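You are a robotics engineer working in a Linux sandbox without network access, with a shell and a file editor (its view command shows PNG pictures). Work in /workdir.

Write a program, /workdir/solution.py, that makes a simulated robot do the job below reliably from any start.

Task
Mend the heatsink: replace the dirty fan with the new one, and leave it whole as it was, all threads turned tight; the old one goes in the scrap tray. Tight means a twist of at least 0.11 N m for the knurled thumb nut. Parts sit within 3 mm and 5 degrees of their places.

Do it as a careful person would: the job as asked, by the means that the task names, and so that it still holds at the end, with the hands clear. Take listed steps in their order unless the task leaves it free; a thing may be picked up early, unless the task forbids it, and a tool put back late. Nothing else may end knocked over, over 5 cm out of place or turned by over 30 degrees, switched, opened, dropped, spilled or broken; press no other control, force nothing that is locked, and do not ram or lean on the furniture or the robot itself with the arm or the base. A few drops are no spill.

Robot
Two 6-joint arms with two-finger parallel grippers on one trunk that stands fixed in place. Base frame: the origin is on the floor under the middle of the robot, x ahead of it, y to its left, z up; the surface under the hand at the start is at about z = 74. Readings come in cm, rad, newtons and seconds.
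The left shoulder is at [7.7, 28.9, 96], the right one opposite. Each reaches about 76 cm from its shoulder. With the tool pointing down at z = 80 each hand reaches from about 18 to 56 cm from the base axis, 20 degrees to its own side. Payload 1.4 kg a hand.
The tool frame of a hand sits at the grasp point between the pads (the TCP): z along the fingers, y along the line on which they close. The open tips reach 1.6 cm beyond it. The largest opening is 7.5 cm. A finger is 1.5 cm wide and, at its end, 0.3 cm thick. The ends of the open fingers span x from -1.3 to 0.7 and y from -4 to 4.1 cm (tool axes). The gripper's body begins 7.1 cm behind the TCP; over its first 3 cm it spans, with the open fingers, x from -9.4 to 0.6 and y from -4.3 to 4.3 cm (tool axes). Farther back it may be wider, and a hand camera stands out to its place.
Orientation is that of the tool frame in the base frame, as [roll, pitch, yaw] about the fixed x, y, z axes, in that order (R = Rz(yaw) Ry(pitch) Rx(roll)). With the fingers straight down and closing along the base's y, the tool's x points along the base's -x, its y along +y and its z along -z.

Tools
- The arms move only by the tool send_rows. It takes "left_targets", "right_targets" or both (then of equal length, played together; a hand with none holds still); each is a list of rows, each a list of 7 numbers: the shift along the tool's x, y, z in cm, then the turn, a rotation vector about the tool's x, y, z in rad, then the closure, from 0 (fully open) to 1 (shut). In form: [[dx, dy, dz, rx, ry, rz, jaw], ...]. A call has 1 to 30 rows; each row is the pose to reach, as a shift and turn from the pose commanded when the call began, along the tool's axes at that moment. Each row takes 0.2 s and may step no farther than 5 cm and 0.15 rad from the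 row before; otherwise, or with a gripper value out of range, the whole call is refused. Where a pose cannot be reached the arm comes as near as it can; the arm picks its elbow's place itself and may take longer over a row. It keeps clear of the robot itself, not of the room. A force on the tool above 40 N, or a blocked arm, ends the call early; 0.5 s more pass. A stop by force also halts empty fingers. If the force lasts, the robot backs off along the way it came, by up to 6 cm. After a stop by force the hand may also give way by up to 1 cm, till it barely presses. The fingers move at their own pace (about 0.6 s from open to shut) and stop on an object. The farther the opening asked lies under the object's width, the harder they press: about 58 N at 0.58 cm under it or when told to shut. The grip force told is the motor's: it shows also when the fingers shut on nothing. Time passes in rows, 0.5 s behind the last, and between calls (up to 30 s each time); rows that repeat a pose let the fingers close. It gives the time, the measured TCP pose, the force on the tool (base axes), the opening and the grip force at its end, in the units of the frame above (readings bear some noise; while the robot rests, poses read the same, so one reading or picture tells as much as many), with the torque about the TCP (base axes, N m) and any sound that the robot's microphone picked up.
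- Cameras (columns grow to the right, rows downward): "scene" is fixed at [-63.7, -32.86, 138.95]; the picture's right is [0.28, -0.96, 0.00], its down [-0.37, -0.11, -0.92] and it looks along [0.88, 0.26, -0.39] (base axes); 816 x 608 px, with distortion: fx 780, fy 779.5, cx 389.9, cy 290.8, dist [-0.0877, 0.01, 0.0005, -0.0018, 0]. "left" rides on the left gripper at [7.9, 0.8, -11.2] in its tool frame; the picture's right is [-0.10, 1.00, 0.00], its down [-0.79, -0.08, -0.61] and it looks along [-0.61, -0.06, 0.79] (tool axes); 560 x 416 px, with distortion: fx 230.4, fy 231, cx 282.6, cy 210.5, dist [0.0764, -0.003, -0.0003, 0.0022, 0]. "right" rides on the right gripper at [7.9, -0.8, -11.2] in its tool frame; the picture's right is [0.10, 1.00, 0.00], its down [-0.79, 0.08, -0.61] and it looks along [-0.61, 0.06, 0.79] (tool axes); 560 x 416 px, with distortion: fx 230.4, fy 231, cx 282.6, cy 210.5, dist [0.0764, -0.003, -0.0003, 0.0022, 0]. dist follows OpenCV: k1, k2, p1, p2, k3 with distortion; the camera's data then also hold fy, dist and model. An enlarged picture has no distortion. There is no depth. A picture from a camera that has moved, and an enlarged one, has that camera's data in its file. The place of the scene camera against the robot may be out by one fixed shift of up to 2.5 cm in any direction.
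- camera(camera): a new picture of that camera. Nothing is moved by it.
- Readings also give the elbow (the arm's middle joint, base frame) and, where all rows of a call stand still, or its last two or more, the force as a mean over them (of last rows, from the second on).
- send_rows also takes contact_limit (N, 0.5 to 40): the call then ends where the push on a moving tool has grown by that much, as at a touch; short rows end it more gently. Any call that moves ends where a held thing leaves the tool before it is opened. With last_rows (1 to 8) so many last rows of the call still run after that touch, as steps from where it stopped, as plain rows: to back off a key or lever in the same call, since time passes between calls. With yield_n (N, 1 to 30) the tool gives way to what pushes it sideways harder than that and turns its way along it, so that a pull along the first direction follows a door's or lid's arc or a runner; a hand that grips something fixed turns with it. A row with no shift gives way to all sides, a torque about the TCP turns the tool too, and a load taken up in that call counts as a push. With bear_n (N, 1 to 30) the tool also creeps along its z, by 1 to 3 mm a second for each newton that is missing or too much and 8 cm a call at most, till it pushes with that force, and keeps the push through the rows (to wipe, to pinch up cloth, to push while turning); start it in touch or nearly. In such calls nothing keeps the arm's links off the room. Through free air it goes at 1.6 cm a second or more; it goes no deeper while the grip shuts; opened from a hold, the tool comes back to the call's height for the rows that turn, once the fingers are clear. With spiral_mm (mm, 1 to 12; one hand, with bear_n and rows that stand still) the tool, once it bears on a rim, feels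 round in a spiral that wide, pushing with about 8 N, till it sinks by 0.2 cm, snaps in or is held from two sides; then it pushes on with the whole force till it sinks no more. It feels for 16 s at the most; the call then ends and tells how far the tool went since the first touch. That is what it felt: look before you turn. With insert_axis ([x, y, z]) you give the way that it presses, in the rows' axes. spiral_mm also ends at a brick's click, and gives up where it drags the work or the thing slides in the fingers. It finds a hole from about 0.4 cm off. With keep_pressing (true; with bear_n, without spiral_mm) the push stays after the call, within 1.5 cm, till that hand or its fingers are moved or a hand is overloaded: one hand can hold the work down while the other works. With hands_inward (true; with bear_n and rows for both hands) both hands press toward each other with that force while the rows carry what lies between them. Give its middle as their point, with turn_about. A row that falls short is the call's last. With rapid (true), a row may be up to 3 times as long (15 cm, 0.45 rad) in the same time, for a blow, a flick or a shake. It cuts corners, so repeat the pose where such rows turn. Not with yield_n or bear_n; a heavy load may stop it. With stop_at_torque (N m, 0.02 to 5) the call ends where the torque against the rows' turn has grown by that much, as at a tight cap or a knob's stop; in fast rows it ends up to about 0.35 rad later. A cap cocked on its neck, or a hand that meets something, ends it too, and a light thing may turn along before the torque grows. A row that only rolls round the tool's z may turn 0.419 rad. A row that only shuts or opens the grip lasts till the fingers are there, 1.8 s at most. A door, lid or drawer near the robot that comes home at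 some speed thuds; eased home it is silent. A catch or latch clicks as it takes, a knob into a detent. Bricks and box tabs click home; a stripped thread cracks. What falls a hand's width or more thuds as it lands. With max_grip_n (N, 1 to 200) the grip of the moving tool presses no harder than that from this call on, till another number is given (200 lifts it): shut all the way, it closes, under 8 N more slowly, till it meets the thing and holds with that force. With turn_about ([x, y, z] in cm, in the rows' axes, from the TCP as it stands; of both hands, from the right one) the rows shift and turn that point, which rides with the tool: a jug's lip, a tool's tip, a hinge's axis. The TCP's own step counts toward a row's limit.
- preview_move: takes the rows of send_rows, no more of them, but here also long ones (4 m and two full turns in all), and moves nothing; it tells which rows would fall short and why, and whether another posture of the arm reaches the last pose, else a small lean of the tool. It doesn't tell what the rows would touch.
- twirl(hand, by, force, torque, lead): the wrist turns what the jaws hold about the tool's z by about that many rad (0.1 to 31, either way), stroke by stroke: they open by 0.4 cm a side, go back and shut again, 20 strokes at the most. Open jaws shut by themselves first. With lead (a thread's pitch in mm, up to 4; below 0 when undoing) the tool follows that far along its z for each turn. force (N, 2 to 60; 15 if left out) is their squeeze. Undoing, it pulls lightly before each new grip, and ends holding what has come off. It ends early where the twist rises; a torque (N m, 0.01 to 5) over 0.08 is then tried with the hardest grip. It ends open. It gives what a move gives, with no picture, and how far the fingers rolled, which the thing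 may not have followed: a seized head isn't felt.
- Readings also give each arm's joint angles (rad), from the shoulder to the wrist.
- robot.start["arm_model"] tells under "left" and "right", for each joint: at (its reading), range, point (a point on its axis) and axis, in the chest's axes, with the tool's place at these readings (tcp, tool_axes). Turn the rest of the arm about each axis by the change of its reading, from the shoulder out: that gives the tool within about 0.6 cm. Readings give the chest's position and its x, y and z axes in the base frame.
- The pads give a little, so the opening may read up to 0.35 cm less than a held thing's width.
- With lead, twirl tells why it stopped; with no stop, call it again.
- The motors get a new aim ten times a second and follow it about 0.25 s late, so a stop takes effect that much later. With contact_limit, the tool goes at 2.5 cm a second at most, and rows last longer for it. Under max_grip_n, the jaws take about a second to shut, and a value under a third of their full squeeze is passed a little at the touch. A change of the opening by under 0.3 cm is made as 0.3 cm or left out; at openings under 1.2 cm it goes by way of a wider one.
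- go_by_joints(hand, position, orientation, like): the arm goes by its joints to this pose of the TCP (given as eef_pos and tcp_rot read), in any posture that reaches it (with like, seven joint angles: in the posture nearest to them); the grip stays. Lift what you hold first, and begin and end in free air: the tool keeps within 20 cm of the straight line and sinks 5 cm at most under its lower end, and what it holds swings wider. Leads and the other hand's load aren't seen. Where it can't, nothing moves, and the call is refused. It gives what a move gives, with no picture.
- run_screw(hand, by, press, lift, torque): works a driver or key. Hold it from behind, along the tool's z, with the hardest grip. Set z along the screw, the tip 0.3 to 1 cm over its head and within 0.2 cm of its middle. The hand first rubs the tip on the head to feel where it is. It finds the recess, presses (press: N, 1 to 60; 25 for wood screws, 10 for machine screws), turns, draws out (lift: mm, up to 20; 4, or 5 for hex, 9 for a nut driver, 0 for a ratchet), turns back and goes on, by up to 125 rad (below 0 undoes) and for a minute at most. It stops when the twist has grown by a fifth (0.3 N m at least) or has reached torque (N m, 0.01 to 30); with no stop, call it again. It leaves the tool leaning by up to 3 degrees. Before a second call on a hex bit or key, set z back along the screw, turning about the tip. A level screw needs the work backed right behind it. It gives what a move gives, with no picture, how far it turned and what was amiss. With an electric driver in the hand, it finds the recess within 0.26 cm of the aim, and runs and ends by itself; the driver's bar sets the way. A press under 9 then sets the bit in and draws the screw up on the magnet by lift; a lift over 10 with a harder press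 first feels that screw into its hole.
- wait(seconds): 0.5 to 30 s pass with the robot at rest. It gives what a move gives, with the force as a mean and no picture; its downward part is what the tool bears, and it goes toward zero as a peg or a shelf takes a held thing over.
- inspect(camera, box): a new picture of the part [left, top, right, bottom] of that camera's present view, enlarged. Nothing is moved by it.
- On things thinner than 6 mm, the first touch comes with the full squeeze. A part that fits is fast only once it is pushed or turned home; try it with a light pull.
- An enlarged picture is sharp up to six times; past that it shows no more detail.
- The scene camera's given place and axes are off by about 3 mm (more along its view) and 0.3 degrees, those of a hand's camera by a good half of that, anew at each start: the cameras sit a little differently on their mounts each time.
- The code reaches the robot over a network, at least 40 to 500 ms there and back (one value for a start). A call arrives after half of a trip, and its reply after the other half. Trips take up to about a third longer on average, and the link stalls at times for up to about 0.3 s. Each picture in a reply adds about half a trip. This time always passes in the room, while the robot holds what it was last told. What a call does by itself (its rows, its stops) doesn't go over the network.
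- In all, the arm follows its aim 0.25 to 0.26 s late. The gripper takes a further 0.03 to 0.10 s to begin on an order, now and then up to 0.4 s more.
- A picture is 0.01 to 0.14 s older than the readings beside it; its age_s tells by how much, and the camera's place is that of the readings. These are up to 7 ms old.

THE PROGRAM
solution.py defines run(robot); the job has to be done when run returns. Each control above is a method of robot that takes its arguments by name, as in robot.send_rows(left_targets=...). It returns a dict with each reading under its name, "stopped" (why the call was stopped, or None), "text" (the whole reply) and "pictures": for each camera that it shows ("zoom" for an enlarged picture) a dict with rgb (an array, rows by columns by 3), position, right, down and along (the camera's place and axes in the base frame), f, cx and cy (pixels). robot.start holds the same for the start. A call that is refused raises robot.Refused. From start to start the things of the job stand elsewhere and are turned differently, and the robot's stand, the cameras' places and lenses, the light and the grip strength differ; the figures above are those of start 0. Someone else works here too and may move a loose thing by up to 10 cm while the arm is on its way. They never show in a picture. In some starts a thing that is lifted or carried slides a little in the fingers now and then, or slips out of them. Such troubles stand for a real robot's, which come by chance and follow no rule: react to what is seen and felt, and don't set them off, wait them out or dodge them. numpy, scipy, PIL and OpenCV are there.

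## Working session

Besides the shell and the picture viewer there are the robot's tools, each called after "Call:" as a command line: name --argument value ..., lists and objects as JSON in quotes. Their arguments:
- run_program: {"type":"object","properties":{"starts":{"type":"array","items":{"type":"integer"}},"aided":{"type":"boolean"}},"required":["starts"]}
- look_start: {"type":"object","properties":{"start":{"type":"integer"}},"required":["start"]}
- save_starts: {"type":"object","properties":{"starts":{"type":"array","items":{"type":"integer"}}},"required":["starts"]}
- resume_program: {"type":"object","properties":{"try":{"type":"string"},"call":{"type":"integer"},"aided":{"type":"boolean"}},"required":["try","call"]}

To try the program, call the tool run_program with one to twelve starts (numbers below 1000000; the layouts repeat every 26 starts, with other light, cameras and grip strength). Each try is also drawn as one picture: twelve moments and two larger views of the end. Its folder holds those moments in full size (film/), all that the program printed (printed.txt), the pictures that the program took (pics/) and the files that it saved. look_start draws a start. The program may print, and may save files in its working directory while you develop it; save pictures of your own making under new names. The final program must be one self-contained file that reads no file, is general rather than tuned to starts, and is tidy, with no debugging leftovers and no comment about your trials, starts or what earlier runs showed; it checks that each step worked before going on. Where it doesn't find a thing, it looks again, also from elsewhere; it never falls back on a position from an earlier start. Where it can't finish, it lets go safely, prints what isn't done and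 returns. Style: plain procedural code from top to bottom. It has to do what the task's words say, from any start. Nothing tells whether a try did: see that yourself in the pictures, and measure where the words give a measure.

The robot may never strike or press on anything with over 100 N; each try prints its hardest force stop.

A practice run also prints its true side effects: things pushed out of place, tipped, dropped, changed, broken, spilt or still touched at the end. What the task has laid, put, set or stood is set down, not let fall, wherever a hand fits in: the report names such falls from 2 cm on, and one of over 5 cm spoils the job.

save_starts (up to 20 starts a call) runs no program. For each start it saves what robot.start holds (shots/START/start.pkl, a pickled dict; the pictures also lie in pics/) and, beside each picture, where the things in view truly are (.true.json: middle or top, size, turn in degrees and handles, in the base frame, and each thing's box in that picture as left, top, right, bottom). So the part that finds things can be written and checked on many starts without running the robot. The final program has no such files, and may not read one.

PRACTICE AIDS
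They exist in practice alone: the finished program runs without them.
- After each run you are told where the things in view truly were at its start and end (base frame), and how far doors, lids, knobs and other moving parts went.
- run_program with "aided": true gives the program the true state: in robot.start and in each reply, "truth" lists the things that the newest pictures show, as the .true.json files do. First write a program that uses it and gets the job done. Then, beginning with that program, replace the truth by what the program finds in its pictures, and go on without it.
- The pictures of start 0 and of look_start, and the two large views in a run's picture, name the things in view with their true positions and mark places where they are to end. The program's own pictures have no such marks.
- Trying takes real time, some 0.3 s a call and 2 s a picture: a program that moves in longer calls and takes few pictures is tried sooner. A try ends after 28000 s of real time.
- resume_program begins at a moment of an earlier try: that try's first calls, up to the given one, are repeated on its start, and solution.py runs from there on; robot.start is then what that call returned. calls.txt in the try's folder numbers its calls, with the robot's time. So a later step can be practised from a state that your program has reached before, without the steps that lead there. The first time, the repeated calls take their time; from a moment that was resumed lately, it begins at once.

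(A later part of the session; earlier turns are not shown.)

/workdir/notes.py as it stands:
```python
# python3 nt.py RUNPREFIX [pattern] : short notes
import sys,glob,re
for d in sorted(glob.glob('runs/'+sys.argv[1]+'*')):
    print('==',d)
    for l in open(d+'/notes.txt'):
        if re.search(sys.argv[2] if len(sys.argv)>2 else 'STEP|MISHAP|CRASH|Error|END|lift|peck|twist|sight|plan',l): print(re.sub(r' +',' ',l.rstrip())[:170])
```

```bash
cd /workdir; python3 notes.py 078 'twist|STEP [fsa]' | cut -c1-900 | grep -v "STEP find"
```

```text
== runs/078_start366
[398] STEP first nut
[636] twist -0.01 13s@-50 12s@-45 15s@-39 16s@-34 -8s@-50 12s@-41 15s@-34
[638] STEP second nut
[927] twist 0.01 6@-45 7 6 8 6@-21 4 4 5 5@3 4 6 4 18s@25 -8s@16 13s@25 26s@26
[929] STEP again first nut
[972] twist 0.01 15s@-30 16s@-24 -13s@-35 16s@-28 18s@-22
[974] STEP again second nut
[1014] twist 0.01 23s@26 -15s@24 27s@25 22s@26
== runs/078_start372
[319] STEP first nut
[532] twist 0.01 7s@52 10s@57 16s@62 -6s@44 11s@54 13s@61 14s@67 16s@72 18s@77 -11s@62 18s@70 20s@77
[534] STEP second nut
[727] twist 0.05 11s@38 17s@43 -16s@33 12s@39 17s@46
[729] STEP again first nut
[775] twist -0.00 14s@77 20s@78 -8s@65 18s@72 20s@78
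[777] STEP again second nut
[816] twist 0.01 20s@49 -11s@38 18s@43 21s@49
== runs/078_start374
[317] STEP first nut
[537] twist 0.01 12s@-9 15s@-3 16s@2 -11s@-9 15s@-1 18s@7
[539] STEP second nut
[778] twist 0.02 8@-19 4 7 6 7@5 6 7 6 6@30 3 3s 2s 6s@54 8s@60 7s 10s@72 20s@72 -6s@63 15s@73 23s@73
[780] STEP again first nut
[817] twist 0.00 18s@9 -13s@1 18s@7 21s@14
[819] STEP again second nut
[948] twist 0.03 10s@69 5s 5s 5s 6s@87 12s@92 3s 7s 17s@108 -12@106 6 3 2@129 3 4 5 7s@152 6s 2s 11s@163 25s@163 -13@159 7s 28s@163 23s@163 -24s@162 23s@162 19s@162
== runs/078_start375
[317] STEP first nut
[515] twist 0.02 13s@-1 11s@5 15s@11 16s@16 -13s@5 15s@13 17s@20
[517] STEP second nut
[728] twist 0.01 8s@-3 10s@3 13s@8 15s@13 15s@18 18s@24 -14s@10 17s@18 17s@25
[730] STEP again first nut
[770] twist 0.01 18s@24 -12s@13 17s@19 19s@26
[772] STEP again second nut
[815] twist -0.00 12s@25 19s@27 -9s@13 15s@20 20s@27
== runs/078_start377
[295] STEP first nut
== runs/078_start378
[301] STEP first nut
[517] twist 0.03 6s@-4 10s@1 11s@5 14s@11 16s@16 -14s@0 11s@8 12s@15 16s@21 17s@26 -15s@12 14s@20 18s@27
[519] STEP second nut
[784] twist 0.01 11s@13 15s@19 16s@25 -10s@9 12s@19 6s 5s 5s 7s@45 6s 7s 6s 6s@69 6s 6s 4s 7s@93 4s 11s@105 31s@106 -9s@94 5s 28s@106 28s@107 -9s@103 25s@107 31s@107
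[786] STEP again first nut
[823] twist 0.01 16s@26 -10s@10 14s@10 17s@17
[825] STEP again second nut
[1011] twist 0.01 6s@107 21s@107 -16s@106 2s 24s@106 10@109 10@115 12@121 13@127 8 12@139 11@145 11@152 11@158 8s@164 8 10s@176 9@-177 10@-171 10s@-165 28s@-162 -7s@-175 
```

```bash
cd /workdir && grep -v "stroke" runs/078_start377/notes.txt | cut -c1-190 | head -90
```

```text
[8]   learn left [  0.08   0.01 -10.4    0.37   2.59  -0.06] 0.96
[10]   learn left [-1.5  -2.87 -1.3   0.61  0.16 -0.38] 1.35
[12]   learn left [-2.48  1.06  1.01 -0.1   0.89  0.1 ] 2.09
[16]   learn right [-0.09 -3.44  1.92  1.36 -0.35 -5.16] 3.05
[18]   learn right [-0.5  -3.64 -0.07 -1.11 -0.14  0.01] 1.69
[20]   learn right [ 0.38 -1.99 -1.17 -0.22 -0.01  0.01] 0.79
[22]   learn right [-1.03  3.38  2.09 -0.04 -0.34  0.02] 2.46
[24]   learn right [-0.93 -1.   -0.39  0.27  0.14 -0.03] 2.86
[26]   learn right [ 0.13  0.51  0.66 -0.09 -0.27  0.04] 1.74
[28]   learn right [-0.3  -0.49  0.46  0.03 -0.   -0.28] 2.11
[124]   lift 1.02
[126]   plan first nut 0.14 right tilt 12 turn -20 goal [37. -1. 74.] 135
[129]   sight first nut held 0.60 [-0.27 -0.11  0.28 -0.03 -0.11 -0.  ]
[133]   sight first nut  0.74 [0.91 0.34 0.13 0.02 0.07 0.  ]
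[211]   lift -0.02
[223]   lift 0.09
[234]   lift 0.71
[236]   plan second nut 0.12 right tilt 12 turn 17 goal [33. -5. 74.] 180
[239]   sight second nut held 0.63 [ 0.12  0.2   1.    0.06 -0.08 -0.  ]
[243]   sight second nut  0.83 [-0.14 -0.85  0.49 -0.03  0.03  0.  ]
[243]   plan guard 0.46 right tilt 7 turn 32 goal [0. 4. 1.] 0
[243]   plan guard 0.46 right tilt 7 turn 32 goal [0. 4. 1.] 0
[247]   sight guard  0.73 [-0.13 -0.07  0.15  0.35  0.13  0.09]
[250]   sight guard  0.72 [ 0.15  0.01 -0.18 -0.1  -0.06 -0.1 ]
[255]   grasp [ 0.42 -0.04  1.35]
[260]   sight rest  0.96 [ 2.8  -6.03  1.63  0.14 -0.17  0.08]
[261]   sight guard held 0.63 [-0.48 -0.12  1.06 -0.24  0.2  -0.01]
[261]   sight guard held 0.36 [-2.08 -1.6  -1.25 -3.31  0.3  -4.4 ]
[261]   sight guard held 0.34 [ 2.03  1.44 -1.59 -0.52 -3.46 -1.55]
[261]   sight guard held 0.22 [-1.17 -1.43 -0.25  0.81 -2.73 -1.28]
[261]   sight guard held 0.25 [ 3.41  3.03 -1.62 -0.92 -1.94  3.55]
[261]   sight guard held 0.27 [-5.74 -5.66  0.45 -5.63  3.34 -0.14]
[261]   sight guard held 0.18 [ -6.63 -14.72  -0.15   0.78   1.    -3.27]
[265]   sight guard  0.79 [ 0.4   0.79 -0.4   0.14 -0.17  0.18]
[265]   plan guard 0.47 right tilt 7 turn 16 goal [0. 0. 9.] 0
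[265]   plan guard 0.47 right tilt 7 turn 16 goal [0. 0. 9.] 0
[268]   sight guard  0.79 [ 0.12  0.25 -0.06 -0.07 -0.03  0.03]
[270]   sight guard  0.74 [-0.09  0.32 -0.43 -0.01  0.02  0.03]
[274]   grasp [-0.85 -0.1  -0.38]
[279]   sight guard held 0.74 [-0.16 -0.15  0.05  0.01  0.09  0.14]
[288]   sight guard held 0.74 [-0.24 -0.28  0.43  0.08 -0.06  0.03]
[288]   peck [-0.34  0.33 -5.33] [-0.44 -0.12  0.07] hover [-1.02  0.91 -1.55]
[291]   sight guard held 0.74 [ 0.22  0.38 -0.21  0.09 -0.1  -0.03]
[291]   peck [ 0.2  -0.08 -7.3 ] [-0.29 -0.33  0.  ] hover [-1.02  0.91 -1.55]
[295]   sight guard  0.77 [-0.13 -0.15  0.39  0.06 -0.06 -0.07]
[295] STEP first nut
[295]   plan first nut 0.29 right tilt 12 turn 12 goal [2.5  2.5  9.15] 90
[298]   sight first nut  0.15 [ 24.06 -19.97   0.05  -0.01  -0.    -0.  ]
[298] MISHAP the first nut is not where it was @ put_on_nut start_nut fetch locate
[304]   hunt first nut 0.36 [41.31 -6.04 75.86] 90
[305]   hunt first nut 0.65 [44.84  3.05 75.97] 179
[305]   plan first nut 72.32 left tilt 180 turn 89 goal [37.5 -0.5 76. ] -135
[305]   plan first nut 68.07 left tilt 158 turn 0 goal [37.5 -0.5 76. ] 135
[305]   plan first nut 66.76 right tilt 180 turn 1 goal [37.5 -0.5 76. ] 44
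[305]   plan first nut 28.61 left tilt 158 turn 0 goal [37.5 -0.5 76. ] 135
[305]   plan first nut 73.70 left tilt 180 turn 89 goal [37.5 -0.5 76. ] 44
[305]   plan first nut 65.68 left tilt 142 turn 0 goal [36.43  0.57 74.9 ] -45
[305]   plan first nut 59.42 right tilt 128 turn -108 goal [ 27.5  -23.02  74.9 ] 90
[305]   plan first nut 49.96 right tilt 128 turn -108 goal [ 27.5  -23.02  74.9 ] 90
[305]   plan first nut 20.67 left tilt 128 turn 0 goal [37.5 -0.5 76. ] -45
[305]   plan first nut 20.88 left tilt 128 turn 0 goal [37.5 -0.5 76. ] -45
[305]   plan first nut 70.57 left tilt 128 turn 0 goal [37.5 -0.5 76. ] -45
[305]   plan first nut 73.39 right tilt 158 turn -88 goal [37.5 -0.5 76. ] 135
[305]   plan first nut 20.67 left tilt 128 turn 0 goal [37.5 -0.5 76. ] -45
[311]   sink share 0.69 0.85
[311]   learn left [ 0.75 -5.16 12.31 -0.98  0.34 -0.11] 7.22
[314]   learn left [ 1.38  0.1   1.15 -0.6   0.27  0.2 ] 5.60
[318]   learn left [-1.51 -0.94  3.42 -0.44 -0.15  0.  ] 10.26
[321]   learn left [ 0.78 -1.93 -0.15  0.18  0.05  0.02] 3.77
[323]   sight first nut  0.64 [ 0.45 -1.46  1.1  -0.07 -0.02 -0.  ]
[325]   sight first nut  0.79 [-0.74 -2.07 -0.3  -0.04 -0.06  0.  ]
[332]   grasp [-0.59  0.54 -1.05]
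[335]   sight first nut held 0.71 [-0.56  0.01 -0.12  0.45  0.01  0.  ]
[339]   sight first nut  0.67 [ 1.05 -2.6   0.32 -0.11  0.03 -0.  ]
[339]   plan first nut 15.58 right tilt 142 turn 65 goal [ 24.5  -22.02  74.9 ] 90
[339]   plan first nut 18.93 left tilt 128 turn -93 goal [38.93  0.93 74.9 ] 44
[339]   plan first nut 16.07 left tilt 142 turn -20 goal [ 24.5  -18.98  74.9 ] -90
[339]   plan first nut 28.10 right tilt 180 turn 1 goal [40.  2. 76.] -135
[339]   plan first nut 28.27 right tilt 180 turn 1 goal [40.  2. 76.] -135
[339]   plan first nut 32.60 right tilt 158 turn 91 goal [40.  2. 76.] 135
[339]   plan first nut 28.85 left tilt 158 turn -5 goal [40.  2. 76.] 135
[339]   plan first nut 30.03 right tilt 158 turn 91 goal [40.  2. 76.] 135
[339]   plan first nut 28.30 right tilt 180 turn 1 goal [40.  2. 76.] 44
[339]   plan first nut 28.10 right tilt 180 turn 1 goal [40.  2. 76.] 44
[339]   plan first nut 13.24 right tilt 128 turn -106 goal [ 28.   -23.52  74.9 ] 90
[339]   plan first nut 13.44 right tilt 128 turn -106 goal [ 28.   -23.52  74.9 ] 90
[339]   plan first nut 13.24 right tilt 128 turn -106 goal [ 28.   -23.52  74.9 ] 90
[345]   sight first nut  0.77 [-0.83  5.38 -0.5   0.06 -0.04  0.  ]
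[347]   sight first nut  0.88 [ 0.41  0.15  0.02  0.07 -0.08  0.  ]
[353]   grasp [ 0.03 -0.24 -0.  ]
```

```bash
cd /workdir && grep -v "stroke" runs/078_start377/notes.txt | cut -c1-210 | awk -F'[][]' '$2>=353' | awk '{k=$1" "$2} /plan/{last=$0; next} {if(last)print last; last=""; print}' | head -90
```

```text
[353]   grasp [ 0.03 -0.24 -0.  ]
[356]   sight first nut held 0.80 [-0.64  0.49 -0.89  0.39 -0.02 -0.01]
[360]   sight first nut  0.39 [ 1.21 -1.77 -0.2   0.06  0.01 12.31]
[360] MISHAP the first nut is not where it was @ put_on_nut find_upright stand stand_nut lay locate
[366]   hunt first nut 0.30 [ 29.22 -23.14  74.92] 90
[367]   hunt first nut 0.22 [ 35.57 -21.92  76.  ] 90
[368]   hunt first nut 0.25 [ 34.64 -22.83  76.  ] 89
[371]   hunt first nut 0.31 [ 27.91 -23.37  74.91] 90
[374]   hunt first nut 0.32 [ 27.48 -22.83  73.97] 0
[375]   hunt first nut 0.31 [ 32.97 -23.49  76.  ] 89
[378]   hunt first nut 0.39 [ 28.83 -22.74  74.89] 89
[384]   hunt first nut 0.34 [ 26.23 -24.09  75.08] 90
[390]   hunt first nut 0.26 [ 45.45 -29.99  76.  ] 89
[391]   hunt first nut 0.18 [ 40.45 -23.01  75.16] 90
[394]   hunt first nut 0.38 [ 27.19 -23.95  74.9 ] 89
[395]   hunt first nut 0.42 [ 44.48 -19.33  75.89] 90
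[396]   hunt first nut 0.41 [42.19 -6.03 75.83] 89
[399]   hunt first nut 0.27 [ 27.36 -22.86  74.23] 0
[400]   hunt first nut 0.20 [ 15.2  -16.89  76.  ] 179
[406]   hunt first nut 0.39 [ 28.01 -24.13  74.88] 90
[407]   hunt first nut 0.20 [ 13.44 -27.79  75.2 ] 89
[413]   hunt first nut 0.39 [ 28.36 -22.64  74.91] 90
[414]   hunt first nut 0.35 [ 32.26 -25.08  76.  ] 89
[417]   hunt first nut 0.36 [ 27.5  -24.69  74.9 ] 89
[420]   hunt first nut 0.39 [ 27.94 -24.13  75.18] 89
[421]   hunt first nut 0.36 [ 17.43 -14.88  74.89] 89
[422]   hunt first nut 0.38 [23.57 -8.61 75.22] 90
[425]   hunt first nut 0.37 [ 27.58 -24.56  75.23] 89
[428]   hunt first nut 0.38 [ 26.05 -23.62  74.9 ] 90
[429]   hunt first nut 0.32 [ 44.23 -19.56  75.88] 89
[432]   hunt first nut 0.22 [ 18.93 -27.    74.9 ] 89
[435]   hunt first nut 0.35 [ 26.3  -23.14  74.87] 90
[436]   hunt first nut 0.30 [ 42.38 -19.38  75.21] 89
[437]   hunt first nut 0.31 [ 35.27 -20.27  76.  ] 90
[443]   hunt first nut 0.34 [ 14.61 -11.92  74.91] 89
[444]   hunt first nut 0.30 [ 27.22 -22.92  74.01] 0
[450]   hunt first nut 0.30 [ 55.94 -35.69  74.88] 89
[451]   hunt first nut 0.37 [ 48.21 -12.52  75.84] 89
[452]   hunt first nut 0.36 [ 45.07 -19.76  75.9 ] 90
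[455]   hunt first nut 0.22 [ 47.9  -12.18  75.9 ] 89
[456]   hunt first nut 0.27 [40.62 -5.35 75.9 ] 90
[459]   hunt first nut 0.48 [43.   -5.35 75.88] 90
[460]   hunt first nut 0.30 [47.02 -1.35 74.92] 90
[461]   hunt first nut 0.32 [34.67 -8.9  75.91] 89
[464]   hunt first nut 0.43 [36.54  5.94 74.87] 89
[469]   hunt first nut 0.46 [19.85 -4.68 75.12] 90
[470]   hunt first nut 0.45 [ 15.99 -13.95  75.1 ] 90
[471]   hunt first nut 0.33 [ 17.84 -10.5   76.  ] 179
[474]   hunt first nut 0.49 [ 18.02 -13.53  74.75] 90
[475]   hunt first nut 0.47 [ 15.58 -11.72  74.82] 89
[476]   hunt first nut 0.20 [ 14.86 -17.53  75.13] 89
[479]   hunt first nut 0.24 [  7.15 -36.4   74.89] 90
[480]   hunt first nut 0.23 [  8.44 -37.68  74.8 ] 90
[483]   hunt first nut 0.25 [  9.71 -34.78  74.07] 0
[491]   hunt first nut 0.49 [ 39.17 -55.39  74.89] 90
[492]   hunt first nut 0.19 [ 42.96 -34.62  76.  ] 89
[495]   hunt first nut 0.24 [ 44.64 -46.47  75.22] 89
[496]   hunt first nut 0.23 [ 44.34 -42.57  74.89] 90
[499]   hunt first nut 0.55 [ 54.   -42.51  74.89] 90
[499]   plan first nut 40.87 right tilt 112 turn 70 goal [ 28.   -23.52  74.9 ] 90
[500] MISHAP stopped in row 14 (right hand): the force on the tool passed its limit at 40 N (the readings are from after the stop); the commanded pos @ put_on_nut find_upright stand stand_nut lay fetch travel g
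[502]   plan first nut 90.87 right tilt 112 turn 70 goal [ 28.   -23.52  74.9 ] 90
[506]   sight first nut  0.46 [ -1.86 -16.26  -0.65  -0.01   0.01   6.23]
[506]   plan first nut 40.93 right tilt 112 turn 70 goal [ 28.   -23.52  74.9 ] 90
[510]   sight first nut  0.50 [ 14.46 -19.98   0.15  -0.     0.     2.84]
[510]   plan first nut 40.96 right tilt 112 turn 70 goal [ 28.   -23.52  74.9 ] 90
[514]   sight first nut  0.51 [ 14.77 -18.     0.15   0.02  -0.02   2.21]
[514]   plan first nut 42.58 right tilt 112 turn 70 goal [ 28.   -23.52  74.9 ] 90
[519]   sight first nut  0.42 [-4.23 -2.17 -0.26 -0.03  0.02  4.92]
[519] MISHAP the first nut is not where it was @ put_on_nut find_upright stand stand_nut lay fetch locate
[526]   hunt first nut 0.40 [ 68.45 -47.36  74.83] 90
[527]   hunt first nut 0.54 [ 61.14 -47.96  74.32] 0
[528]   hunt first nut 0.44 [ 58.96 -48.09  74.28] 0
[533]   hunt first nut 0.51 [ 65.19 -44.31  74.87] 90
[535]   hunt first nut 0.49 [ 59.76 -44.18  74.92] 89
[537]   hunt first nut 0.50 [ 62.41 -43.17  74.89] 89
[542]   hunt first nut 0.46 [ 59.23 -46.84  74.2 ] 0
[544]   hunt first nut 0.52 [ 62.46 -50.87  74.87] 89
[546]   hunt first nut 0.36 [ 62.05 -55.3   76.29] 179
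[551]   hunt first nut 0.50 [ 65.14 -44.21  74.89] 89
[553]   hunt first nut 0.46 [ 60.63 -46.07  74.89] 90
[555]   hunt first nut 0.49 [ 65.14 -44.2   74.9 ] 89
[560]   hunt first nut 0.46 [ 61.92 -47.05  74.9 ] 90
[562]   hunt first nut 0.39 [ 60.02 -56.84  75.05] 90
[564]   hunt first nut 0.41 [ 58.97 -52.06  75.17] 90
[567]   hunt first nut 0.31 [ 72.63 -59.21  74.91] 90
[568]   hunt first nut 0.42 [ 65.97 -45.2   74.96] 89
[569]   hunt first nut 0.29 [ 71.84 -57.5   74.88] 89
[572]   hunt first nut 0.60 [ 60.71 -47.32  75.16] 90
[572]   plan first nut 21.23 right tilt 39 turn 90 goal [37.5 -0.5 74. ] -45
```

View /workdir/runs/078_start377/film.png

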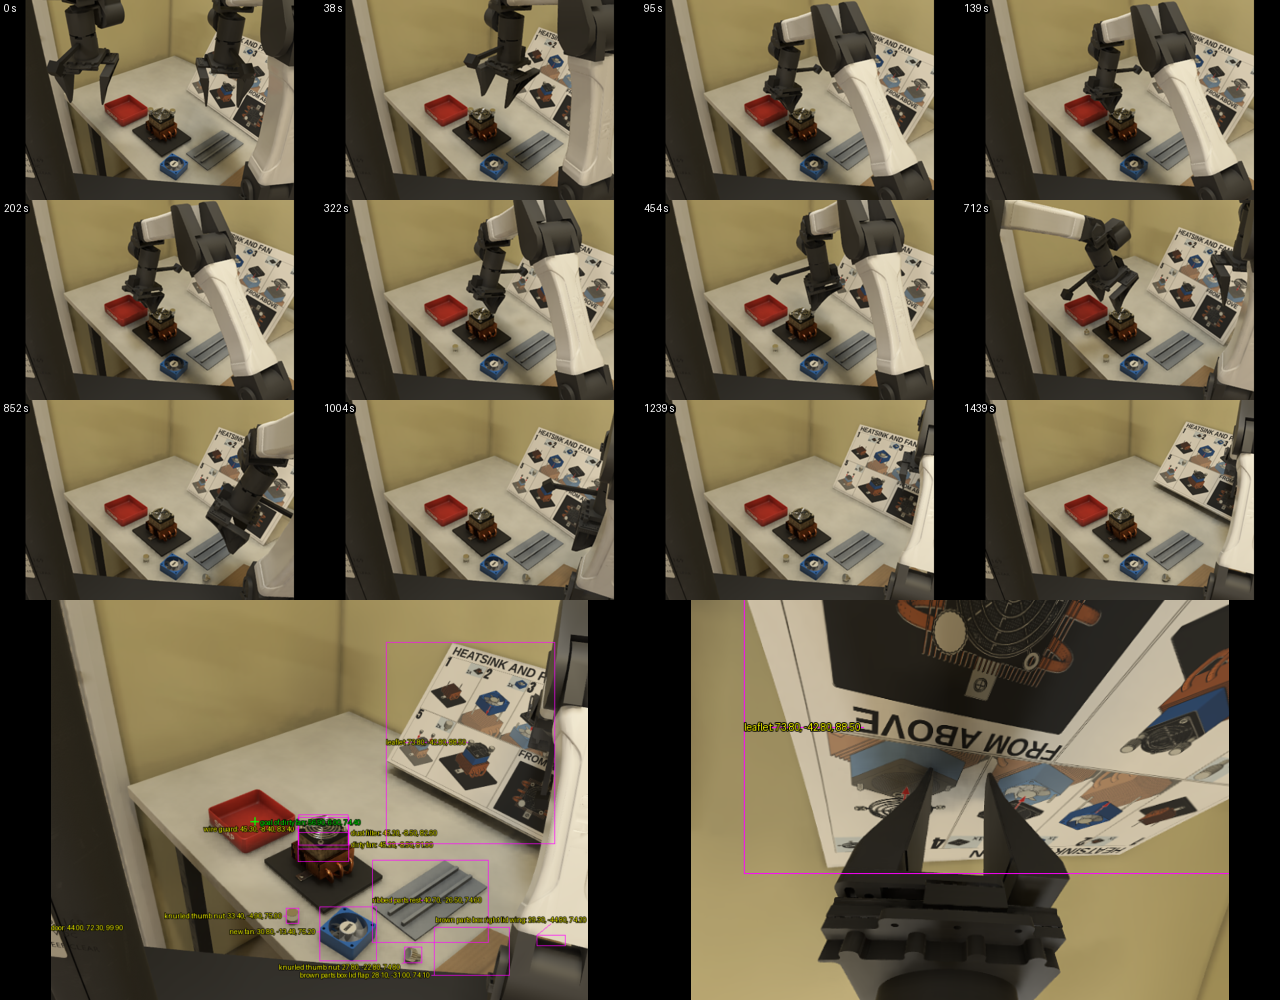

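```bash
cd /workdir; ls; wc -l src/*; cat src/g_nuts*
```

```text
G.pkl
ba1.pkl
calls.py
det1.py
drop.txt
e1.py
e2.py
e3.py
e4.py
e5.py
e6.py
ed.py
fallen.pkl
final.py
fl.py
fl2.py
fl3.py
fl4.py
fl5.py
fl6.py
geo0.py
geo1.py
geo2.py
geo3.py
geo4.py
geo5.py
lib.py
m1.png
m2.png
mk.sh
mont.py
notes.py
o0.txt
o1.txt
old
oor.py
p1.py
p2.py
ph.py
pics
plans.py
probe.py
probeD.pkl
probe_run.txt
pv.py
rs.py
runs
short.py
shots
solution.py
src
st_start358.pkl
st_start361.pkl
start0
stop.txt
sv.py
t1.py
t10.py
t11.py
t12.py
t13.py
t14.py
t15.py
t16.py
t17.py
t18.py
t19.py
t2.py
t20.py
t21.py
t22.py
t23.py
t24.py
t25.py
t26.py
t27.py
t28.py
t29.py
t3.py
t30.py
t31.py
t32.py
t33.py
t34.py
t35.py
t36.py
t37.py
t38.py
t39.py
t4.py
t40.py
t41.py
t42.py
t43.py
t44.py
t45.py
t46.py
t47.py
t48.py
t49.py
t5.py
t50.py
t51.py
t6.py
t7.py
t8.py
t9.py
v2.pkl
vis.py
  107 src/a_geo.py
  167 src/b_models.py
  185 src/c_vision.py
  364 src/d_arm.py
  265 src/e_look.py
  506 src/f_parts.py
  233 src/g_nuts.py
   77 src/h_job.py
   76 src/z_dev.py
 1980 total


# ---------------------------------------------------------------- the thumb nuts
# A nut is turned in strokes of the whole hand, which leans so that the wrist stays over the stud.
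# A stroke runs from a swing (in degrees) to one side of the arm's bearing to as much on the other.

SWINGS = (100, 85, 70, 55, 40)
PITCH = 0.07
FREE_RISE = 0.42
TIGHT = 0.11


def nut_seat(name, rise=0.0):
    return pose(p=(*STUDS[name], SEAT['nut'] + rise))


def nut_grip(arm, name, rise, turn):
    point = app(place_of('sink') @ nut_seat(name, rise), (0, 0, GRASP['nut'][0]))
    return pinch(point, bearing(arm, point) + turn, NUT_TILT)


def nut_arm(name):
    """The arm that turns a nut on its stud most easily, ready for work, and its swing."""
    def cost(arm, span):
        return sum(effort(arm, nut_grip(arm, name, 0, a), 3.6, ('sink',), 3) for a in (-span, 0, span)) - span / 5

    use(min(((S[hand], span) for hand in HANDS for span in SWINGS), key=lambda item: cost(*item))[0])
    return min(((S[hand], span) for hand in HANDS for span in SWINGS if S[hand]['trained']),
               key=lambda item: cost(*item))


def swing(arm, name, rise, a, b):
    turns = np.linspace(a, b, int(abs(b - a) / 7.8) + 2)[1:]
    return [aim(arm, nut_grip(arm, name, rise, turn)) for turn in turns]


def nut_rise(arm, name, raw, guess):
    """How far the nut stands above its seat, from where the line of sight to it passes the stud."""
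    seat = place_of('sink') @ nut_seat(name)
    seen = sight_of(arm, name, up(seat, guess), (0.3, 0.3, 0.05, 0.003, 0.003, 0.001), 0.6, raw)
    if seen is not None:
        eye, top = app(inv(seat), [S['picture']['camera'][:3, 3], app(seen, (0, 0, 1.5))])
        ray = top - eye
        nearest = eye - ray * (eye[:2] @ ray[:2]) / (ray[:2] @ ray[:2])
        DBG['rise'] = nearest - [0, 0, 1.5]
        if norm(nearest[:2]) < 0.25 and -0.3 < nearest[2] - 1.5 < FREE_RISE + 0.3:
            return nearest[2] - 1.5
    S['things'][name]['sure'] = False
    raise RuntimeError('the %s does not show on its stud' % name)


def reach_nut(arm, name, rise, turn):
    """Lowers the open fingers round the nut on its stud; gives how far it stands above its seat."""
    send(arm, [aim(arm, nut_grip(arm, name, rise + z, turn)) for z in (1.0, 0.6, 0.3, 0.1, 0.1)])
    rise = nut_rise(arm, name, see_sink(arm), rise)
    remember(name, place_of('sink') @ nut_seat(name, rise), mounted=True)
    settle(arm, nut_grip(arm, name, rise, turn), 0.13)
    return rise


def grip_nut(arm, name, force):
    jaws(arm, 0, force)
    if not holds(arm, name):
        raise RuntimeError('the fingers did not close on the %s' % name)


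def bear_on_nut(arm, name, turn, depth):
    """Bears on the nut in the fingers, lest the heatsink turn with it; gives the rise that keeps up the push."""
    low = where(arm)[2, 3] - nut_grip(arm, name, 0, turn)[2, 3] - depth
    move(arm, nut_grip(arm, name, low, turn))
    return low


def swing_back(arm, name, rise, a, b):
    jaws(arm, GRASP['nut'][1])
    send(arm, [aim(arm, nut_grip(arm, name, rise + z, a)) for z in (0.7, 1.4)] + swing(arm, name, rise + 1.4, a, b))


def come_to_nut(name, side):
    """Brings a hand over a nut on its stud, swung to one side; gives the arm, its swing and the nut's rise."""
    arm, span = nut_arm(name)
    travel(arm, nut_grip(arm, name, 2.8, side * span), GRASP['nut'][1])
    return arm, span, nut_rise(arm, name, see_sink(arm), S['things'][name]['pose'][2, 3] - SEAT['nut'])


def height_over_sink(arm):
    sight = sink_in(arm, snap_sink(arm))
    return app(inv(sight[0]) @ where(arm), (0, 0, 0))[2] if sight else np.nan


def comes_away(arm, raised):
    """Whether the hand, with its fingers shut on a nut, follows a light pull up to the raised pose."""
    low = height_over_sink(arm)
    move(arm, raised, 0.2)
    gain = height_over_sink(arm) - low
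    DBG['lift'](gain)
    return gain > 0.35


def unscrew(name):
    """Turns a nut off its stud and keeps it in the hand."""
    arm, span, rise = come_to_nut(name, -1)
    for stroke in range(2000 // span):
        rise = reach_nut(arm, name, rise, -span)
        DBG['stroke'](rise)
        held = inv(where(arm)) @ place_of(name)
        loose = stroke > 0 and rise > 0.07
        grip_nut(arm, name, 30 if loose else 200)
        send(arm, swing(arm, name, rise - 0.25 if loose else bear_on_nut(arm, name, -span, 0.55), -span, span))
        rise += PITCH * span / 180
        if rise > FREE_RISE - 0.1:
            if comes_away(arm, nut_grip(arm, name, rise + 0.9, span)):
                break
            move(arm, nut_grip(arm, name, rise - 0.2, span), 0.3)
        swing_back(arm, name, rise, span, -span)
    else:
        raise RuntimeError('the %s does not come off' % name)
    held[1, 3] = 0
    arm.update(load=name, held=held)
    move(arm, nut_grip(arm, name, 2.0, span), 0.3)
    remember(name, where(arm) @ held)
    see_sink(arm)


def take_off_nut(name):
    find('sink')
    find(name)
    if S['things'][name]['mounted']:
        unscrew(name)
    stand(name)


def start_nut(name):
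    """Sets a nut on its stud, gives it a first stroke under a light push and tries it with a light pull."""
    def facing_to(turn):
        """The nut on its seat, turned so that the hand stands turn degrees from the arm's bearing."""
        tool = place_of('sink') @ nut_seat(name) @ inv(arm['held'])
        return nut_seat(name) @ spin(bearing(arm, tool[:3, 3]) + turn - heading(arm, tool))

    def reached(turn):
        return effort(arm, place_of('sink') @ facing_to(turn) @ inv(arm['held']), 3.6, ('sink',), 2) < 30

    arm, _ = fetch(name, 'sink', [(0, nut_seat(name) @ spin(a)) for a in range(0, 360, 45)])
    first = next((a for a in range(80, -41, -15) if reached(a)), 0)
    last = next((a for a in range(first, -100, -15) if not reached(a - 15)), -100)
    goal = facing_to(first)
    thread_on(arm, goal, 0.65, 0.11)
    pivot = place_of('sink') @ up(goal, FREE_RISE - 0.5)
    stroke = [pivot @ spin(-a) @ inv(arm['held']) for a in np.linspace(0, first - last, 25)]
    send(arm, [aim(arm, T) for T in stroke[1:]])
    DBG['peck'](load_on_sink(arm), goal)
    if comes_away(arm, up(stroke[-1], 1.35)):
        raise RuntimeError('the %s has not taken the thread' % name)
    move(arm, up(stroke[-1], 0.3), 0.3)
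    let_go(arm, place_of('sink') @ nut_seat(name, FREE_RISE - PITCH / 2), mounted=True)


def run_down(arm, name, span, rise):
    """Turns a nut down to its seat with a grip that slips before it strains the thread; None if it will not go."""
    heights, step = [], PITCH * span / 180
    while len(heights) < 3 or heights[-3] - heights[-1] > 1.4 * step or heights[-1] > 0.14:
        if len(heights) > 6 and heights[-7] - heights[-1] < step:
            return None
        rise = reach_nut(arm, name, rise, span)
        heights.append(rise)
        grip_nut(arm, name, 15)
        send(arm, swing(arm, name, rise - (0.5 if rise > 0.3 else 0.1), span, -span))
        DBG['stroke'](rise)
        swing_back(arm, name, rise, -span, span)
    return rise


def twist_at_rest(arm, least=-1.0):
    """The wrist's twist about the vertical, as a mean of four readings unless the first is under least."""
    twists = []
    while len(twists) < 4 and (not twists or twists[0] > least):
        call('wait', seconds=0.5)
        twists.append(arm['twist'])
    return np.mean(twists)


def tighten(arm, name, span, rise):
    """Turns a seated nut in small steps until the wrist feels half as much twist again as is asked for.
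    A nut that only catches on the guard feels the same, so it is eased back and must turn stiffly all the way up."""
    def twist_to(goal):
        move(arm, nut_grip(arm, name, low, goal))
        twist = twist_at_rest(arm, idle + 0.7 * TIGHT) - idle
        DBG['step twist'](arm, name, goal, twist)
        return twist

    catches = 0
    for _ in range(900 // span):
        rise = reach_nut(arm, name, rise, span)
        send(arm, swing(arm, name, rise, span, span - 15))
        idle = twist_at_rest(arm)
        grip_nut(arm, name, 200)
        low = bear_on_nut(arm, name, span - 15, 0.25)
        for turn in range(span - 21, -span, -6):
            if twist_to(turn) > 1.45 * TIGHT:
                move(arm, nut_grip(arm, name, low, turn + 20))
                DBG['step twist'](arm, name, turn + 20, twist_at_rest(arm) - idle)
                before, home = twist_to(turn + 8), twist_to(turn)
                if before > TIGHT and home > 1.3 * TIGHT or catches == 30:
                    DBG['twist'](idle)
                    jaws(arm, GRASP['nut'][1])
                    return lift(arm)
                catches += 1
        DBG['twist'](idle)
        swing_back(arm, name, rise, turn, span)
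    raise RuntimeError('the %s does not come tight' % name)


def put_on_nut(name):
    find('sink')
    find_upright(name)
    if needs_new_grip(name):
        stand(name)
    if not S['things'][name]['mounted']:
        start_nut(name)
    arm, span, rise = come_to_nut(name, 1)
    rise = run_down(arm, name, span, rise)
    if rise is None:
        unscrew(name)
        raise RuntimeError('the %s does not run down' % name)
    tighten(arm, name, span, rise)


def try_nut(name):
    """Tries a tightened nut again, as the other one may have drawn the stack away from under it."""
    find('sink')
    find(name)
    arm, span, rise = come_to_nut(name, 1)
    tighten(arm, name, span, rise)
```

```bash
cd /workdir; cat src/h_job*; cat short.py; cat ed.py; cat mk.sh; cat final.py
```

```text
# ---------------------------------------------------------------- the job

def recover():
    """After a mishap: notes a load that has gone, opens empty hands, and takes the hands back and up a little."""
    call('wait', seconds=0.5)
    for arm in (S[hand] for hand in HANDS):
        name = arm['load']
        if name and not holds(arm, name):
            remember(name, where(arm) @ arm['held'])
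            S['things'][name]['sure'], arm['load'] = False, None
        if not arm['load'] and arm['width'] == 0:
            jaws(arm, min(7.5, arm['opening'] + 2))
        if arm['way_back']:
            send(arm, [arm['way_back'].pop()], 0.6)
        if where(arm)[2, 3] < TABLE + 15:
            lift(arm)


def attempt(step, *arguments):
    S['left']['barred'], S['right']['barred'] = [], []
    for tries in range(10):
        S['tries'] = tries
        try:
            if tries:
                recover()
            return step(*arguments)
        except RuntimeError as trouble:
            if tries == 9 or 'nowhere' in str(trouble) and tries > 1:
                raise
            DBG['mishap']()
            print('Trying again:', trouble)


def note_stack():
    for name in ('dirty fan', 'filter', 'guard', *STUDS):
        S['things'][name] = dict(pose=pose(p=(*STUDS.get(name, (0, 0)), SEAT[kind_of(name)])), mounted=True, sure=True)
    survey(['sink', 'rest', 'tray', 'new fan'])
    chart_clutter()


def withdraw(arm):
    """Sets down whatever the hand still holds and takes the hand out of the way."""
    try:
        attempt(recover)
        if arm['load']:
            attempt(stand, arm['load'])
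        attempt(park, arm)
    except (RuntimeError, S['robot'].Refused) as trouble:
        print('The %s hand could not withdraw: %s.' % (arm['name'], trouble))


def run(robot):
    setup(robot)
    steps = [('find the things', note_stack),
             ('take off the first nut', take_off_nut, 'first nut'),
             ('take off the second nut', take_off_nut, 'second nut'),
             ('lay the guard aside', set_aside, 'guard', (0, 4, 1.0)),
             ('lay the filter aside', set_aside, 'filter', (0, -4, 1.2)),
             ('scrap the dirty fan', scrap, 'dirty fan'),
             ('mount the new fan', mount, 'new fan'),
             ('mount the filter', mount, 'filter'),
             ('mount the guard', mount, 'guard'),
             ('tighten the first nut', put_on_nut, 'first nut'),
             ('tighten the second nut', put_on_nut, 'second nut'),
             ('try the first nut again', try_nut, 'first nut')]
    del steps[:DBG.get('skip', 0)]
    try:
        while steps:
            DBG['step'](steps[0][0])
            attempt(*steps[0][1:])
            steps.pop(0)
    except (RuntimeError, robot.Refused) as trouble:
        print('Giving up: %s. Not done: %s.' % (trouble, ', '.join(step[0] for step in steps)))
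    for hand in HANDS:
        withdraw(S[hand])
def _run(robot):
    setup(robot); note_stack()
    for n in STUDS: attempt(take_off_nut,n)
    attempt(set_aside,'guard',(0,4,1.0)); attempt(mount,'guard')
    for n in STUDS: say('STEP',n); attempt(put_on_nut,n)
    for n in STUDS: say('STEP again',n); attempt(try_nut,n)
def sub(f,a,b):
    f='/workdir/src/'+[n for n in __import__('os').listdir('/workdir/src') if n.startswith(f)][0]
    s=open(f).read(); assert s.count(a)==1,(f,a,s.count(a)); open(f,'w').write(s.replace(a,b))
cat src/[a-h]_*.py src/z_dev.py > solution.py; python3 -c "import solution"
import glob,re,ast,collections
s=''.join(open(f).read() for f in sorted(glob.glob('/workdir/src/[a-h]_*.py')))
s='\n'.join(l for l in s.split('\n') if not re.match(r'\s*(DBG|del steps\[:DBG)',l))
assert 'DBG' not in s
open('/workdir/solution.py','w').write(s)
t=ast.parse(s)
loads=collections.Counter(n.id for n in ast.walk(t) if isinstance(n,ast.Name) and isinstance(n.ctx,ast.Load))
for n in t.body:
    names=[n.name] if isinstance(n,ast.FunctionDef) else [x.id for x in ast.walk(n) if isinstance(x,ast.Name) and isinstance(x.ctx,ast.Store)]
    for k in names:
        if not loads[k] and k not in('run','_'): print('unused global',k)
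    if isinstance(n,ast.FunctionDef):
        ld={x.id for x in ast.walk(n) if isinstance(x,ast.Name) and isinstance(x.ctx,ast.Load)}
        st={x.id for x in ast.walk(n) if isinstance(x,ast.Name) and isinstance(x.ctx,ast.Store)}|{x.arg for x in ast.walk(n) if isinstance(x,ast.arg)}
        if st-ld-{'_'}: print('unused in',n.name,st-ld-{'_'})
L=s.split('\n'); print(len(L),'lines;',sum(len(l)>120 for l in L),'over 120')
```

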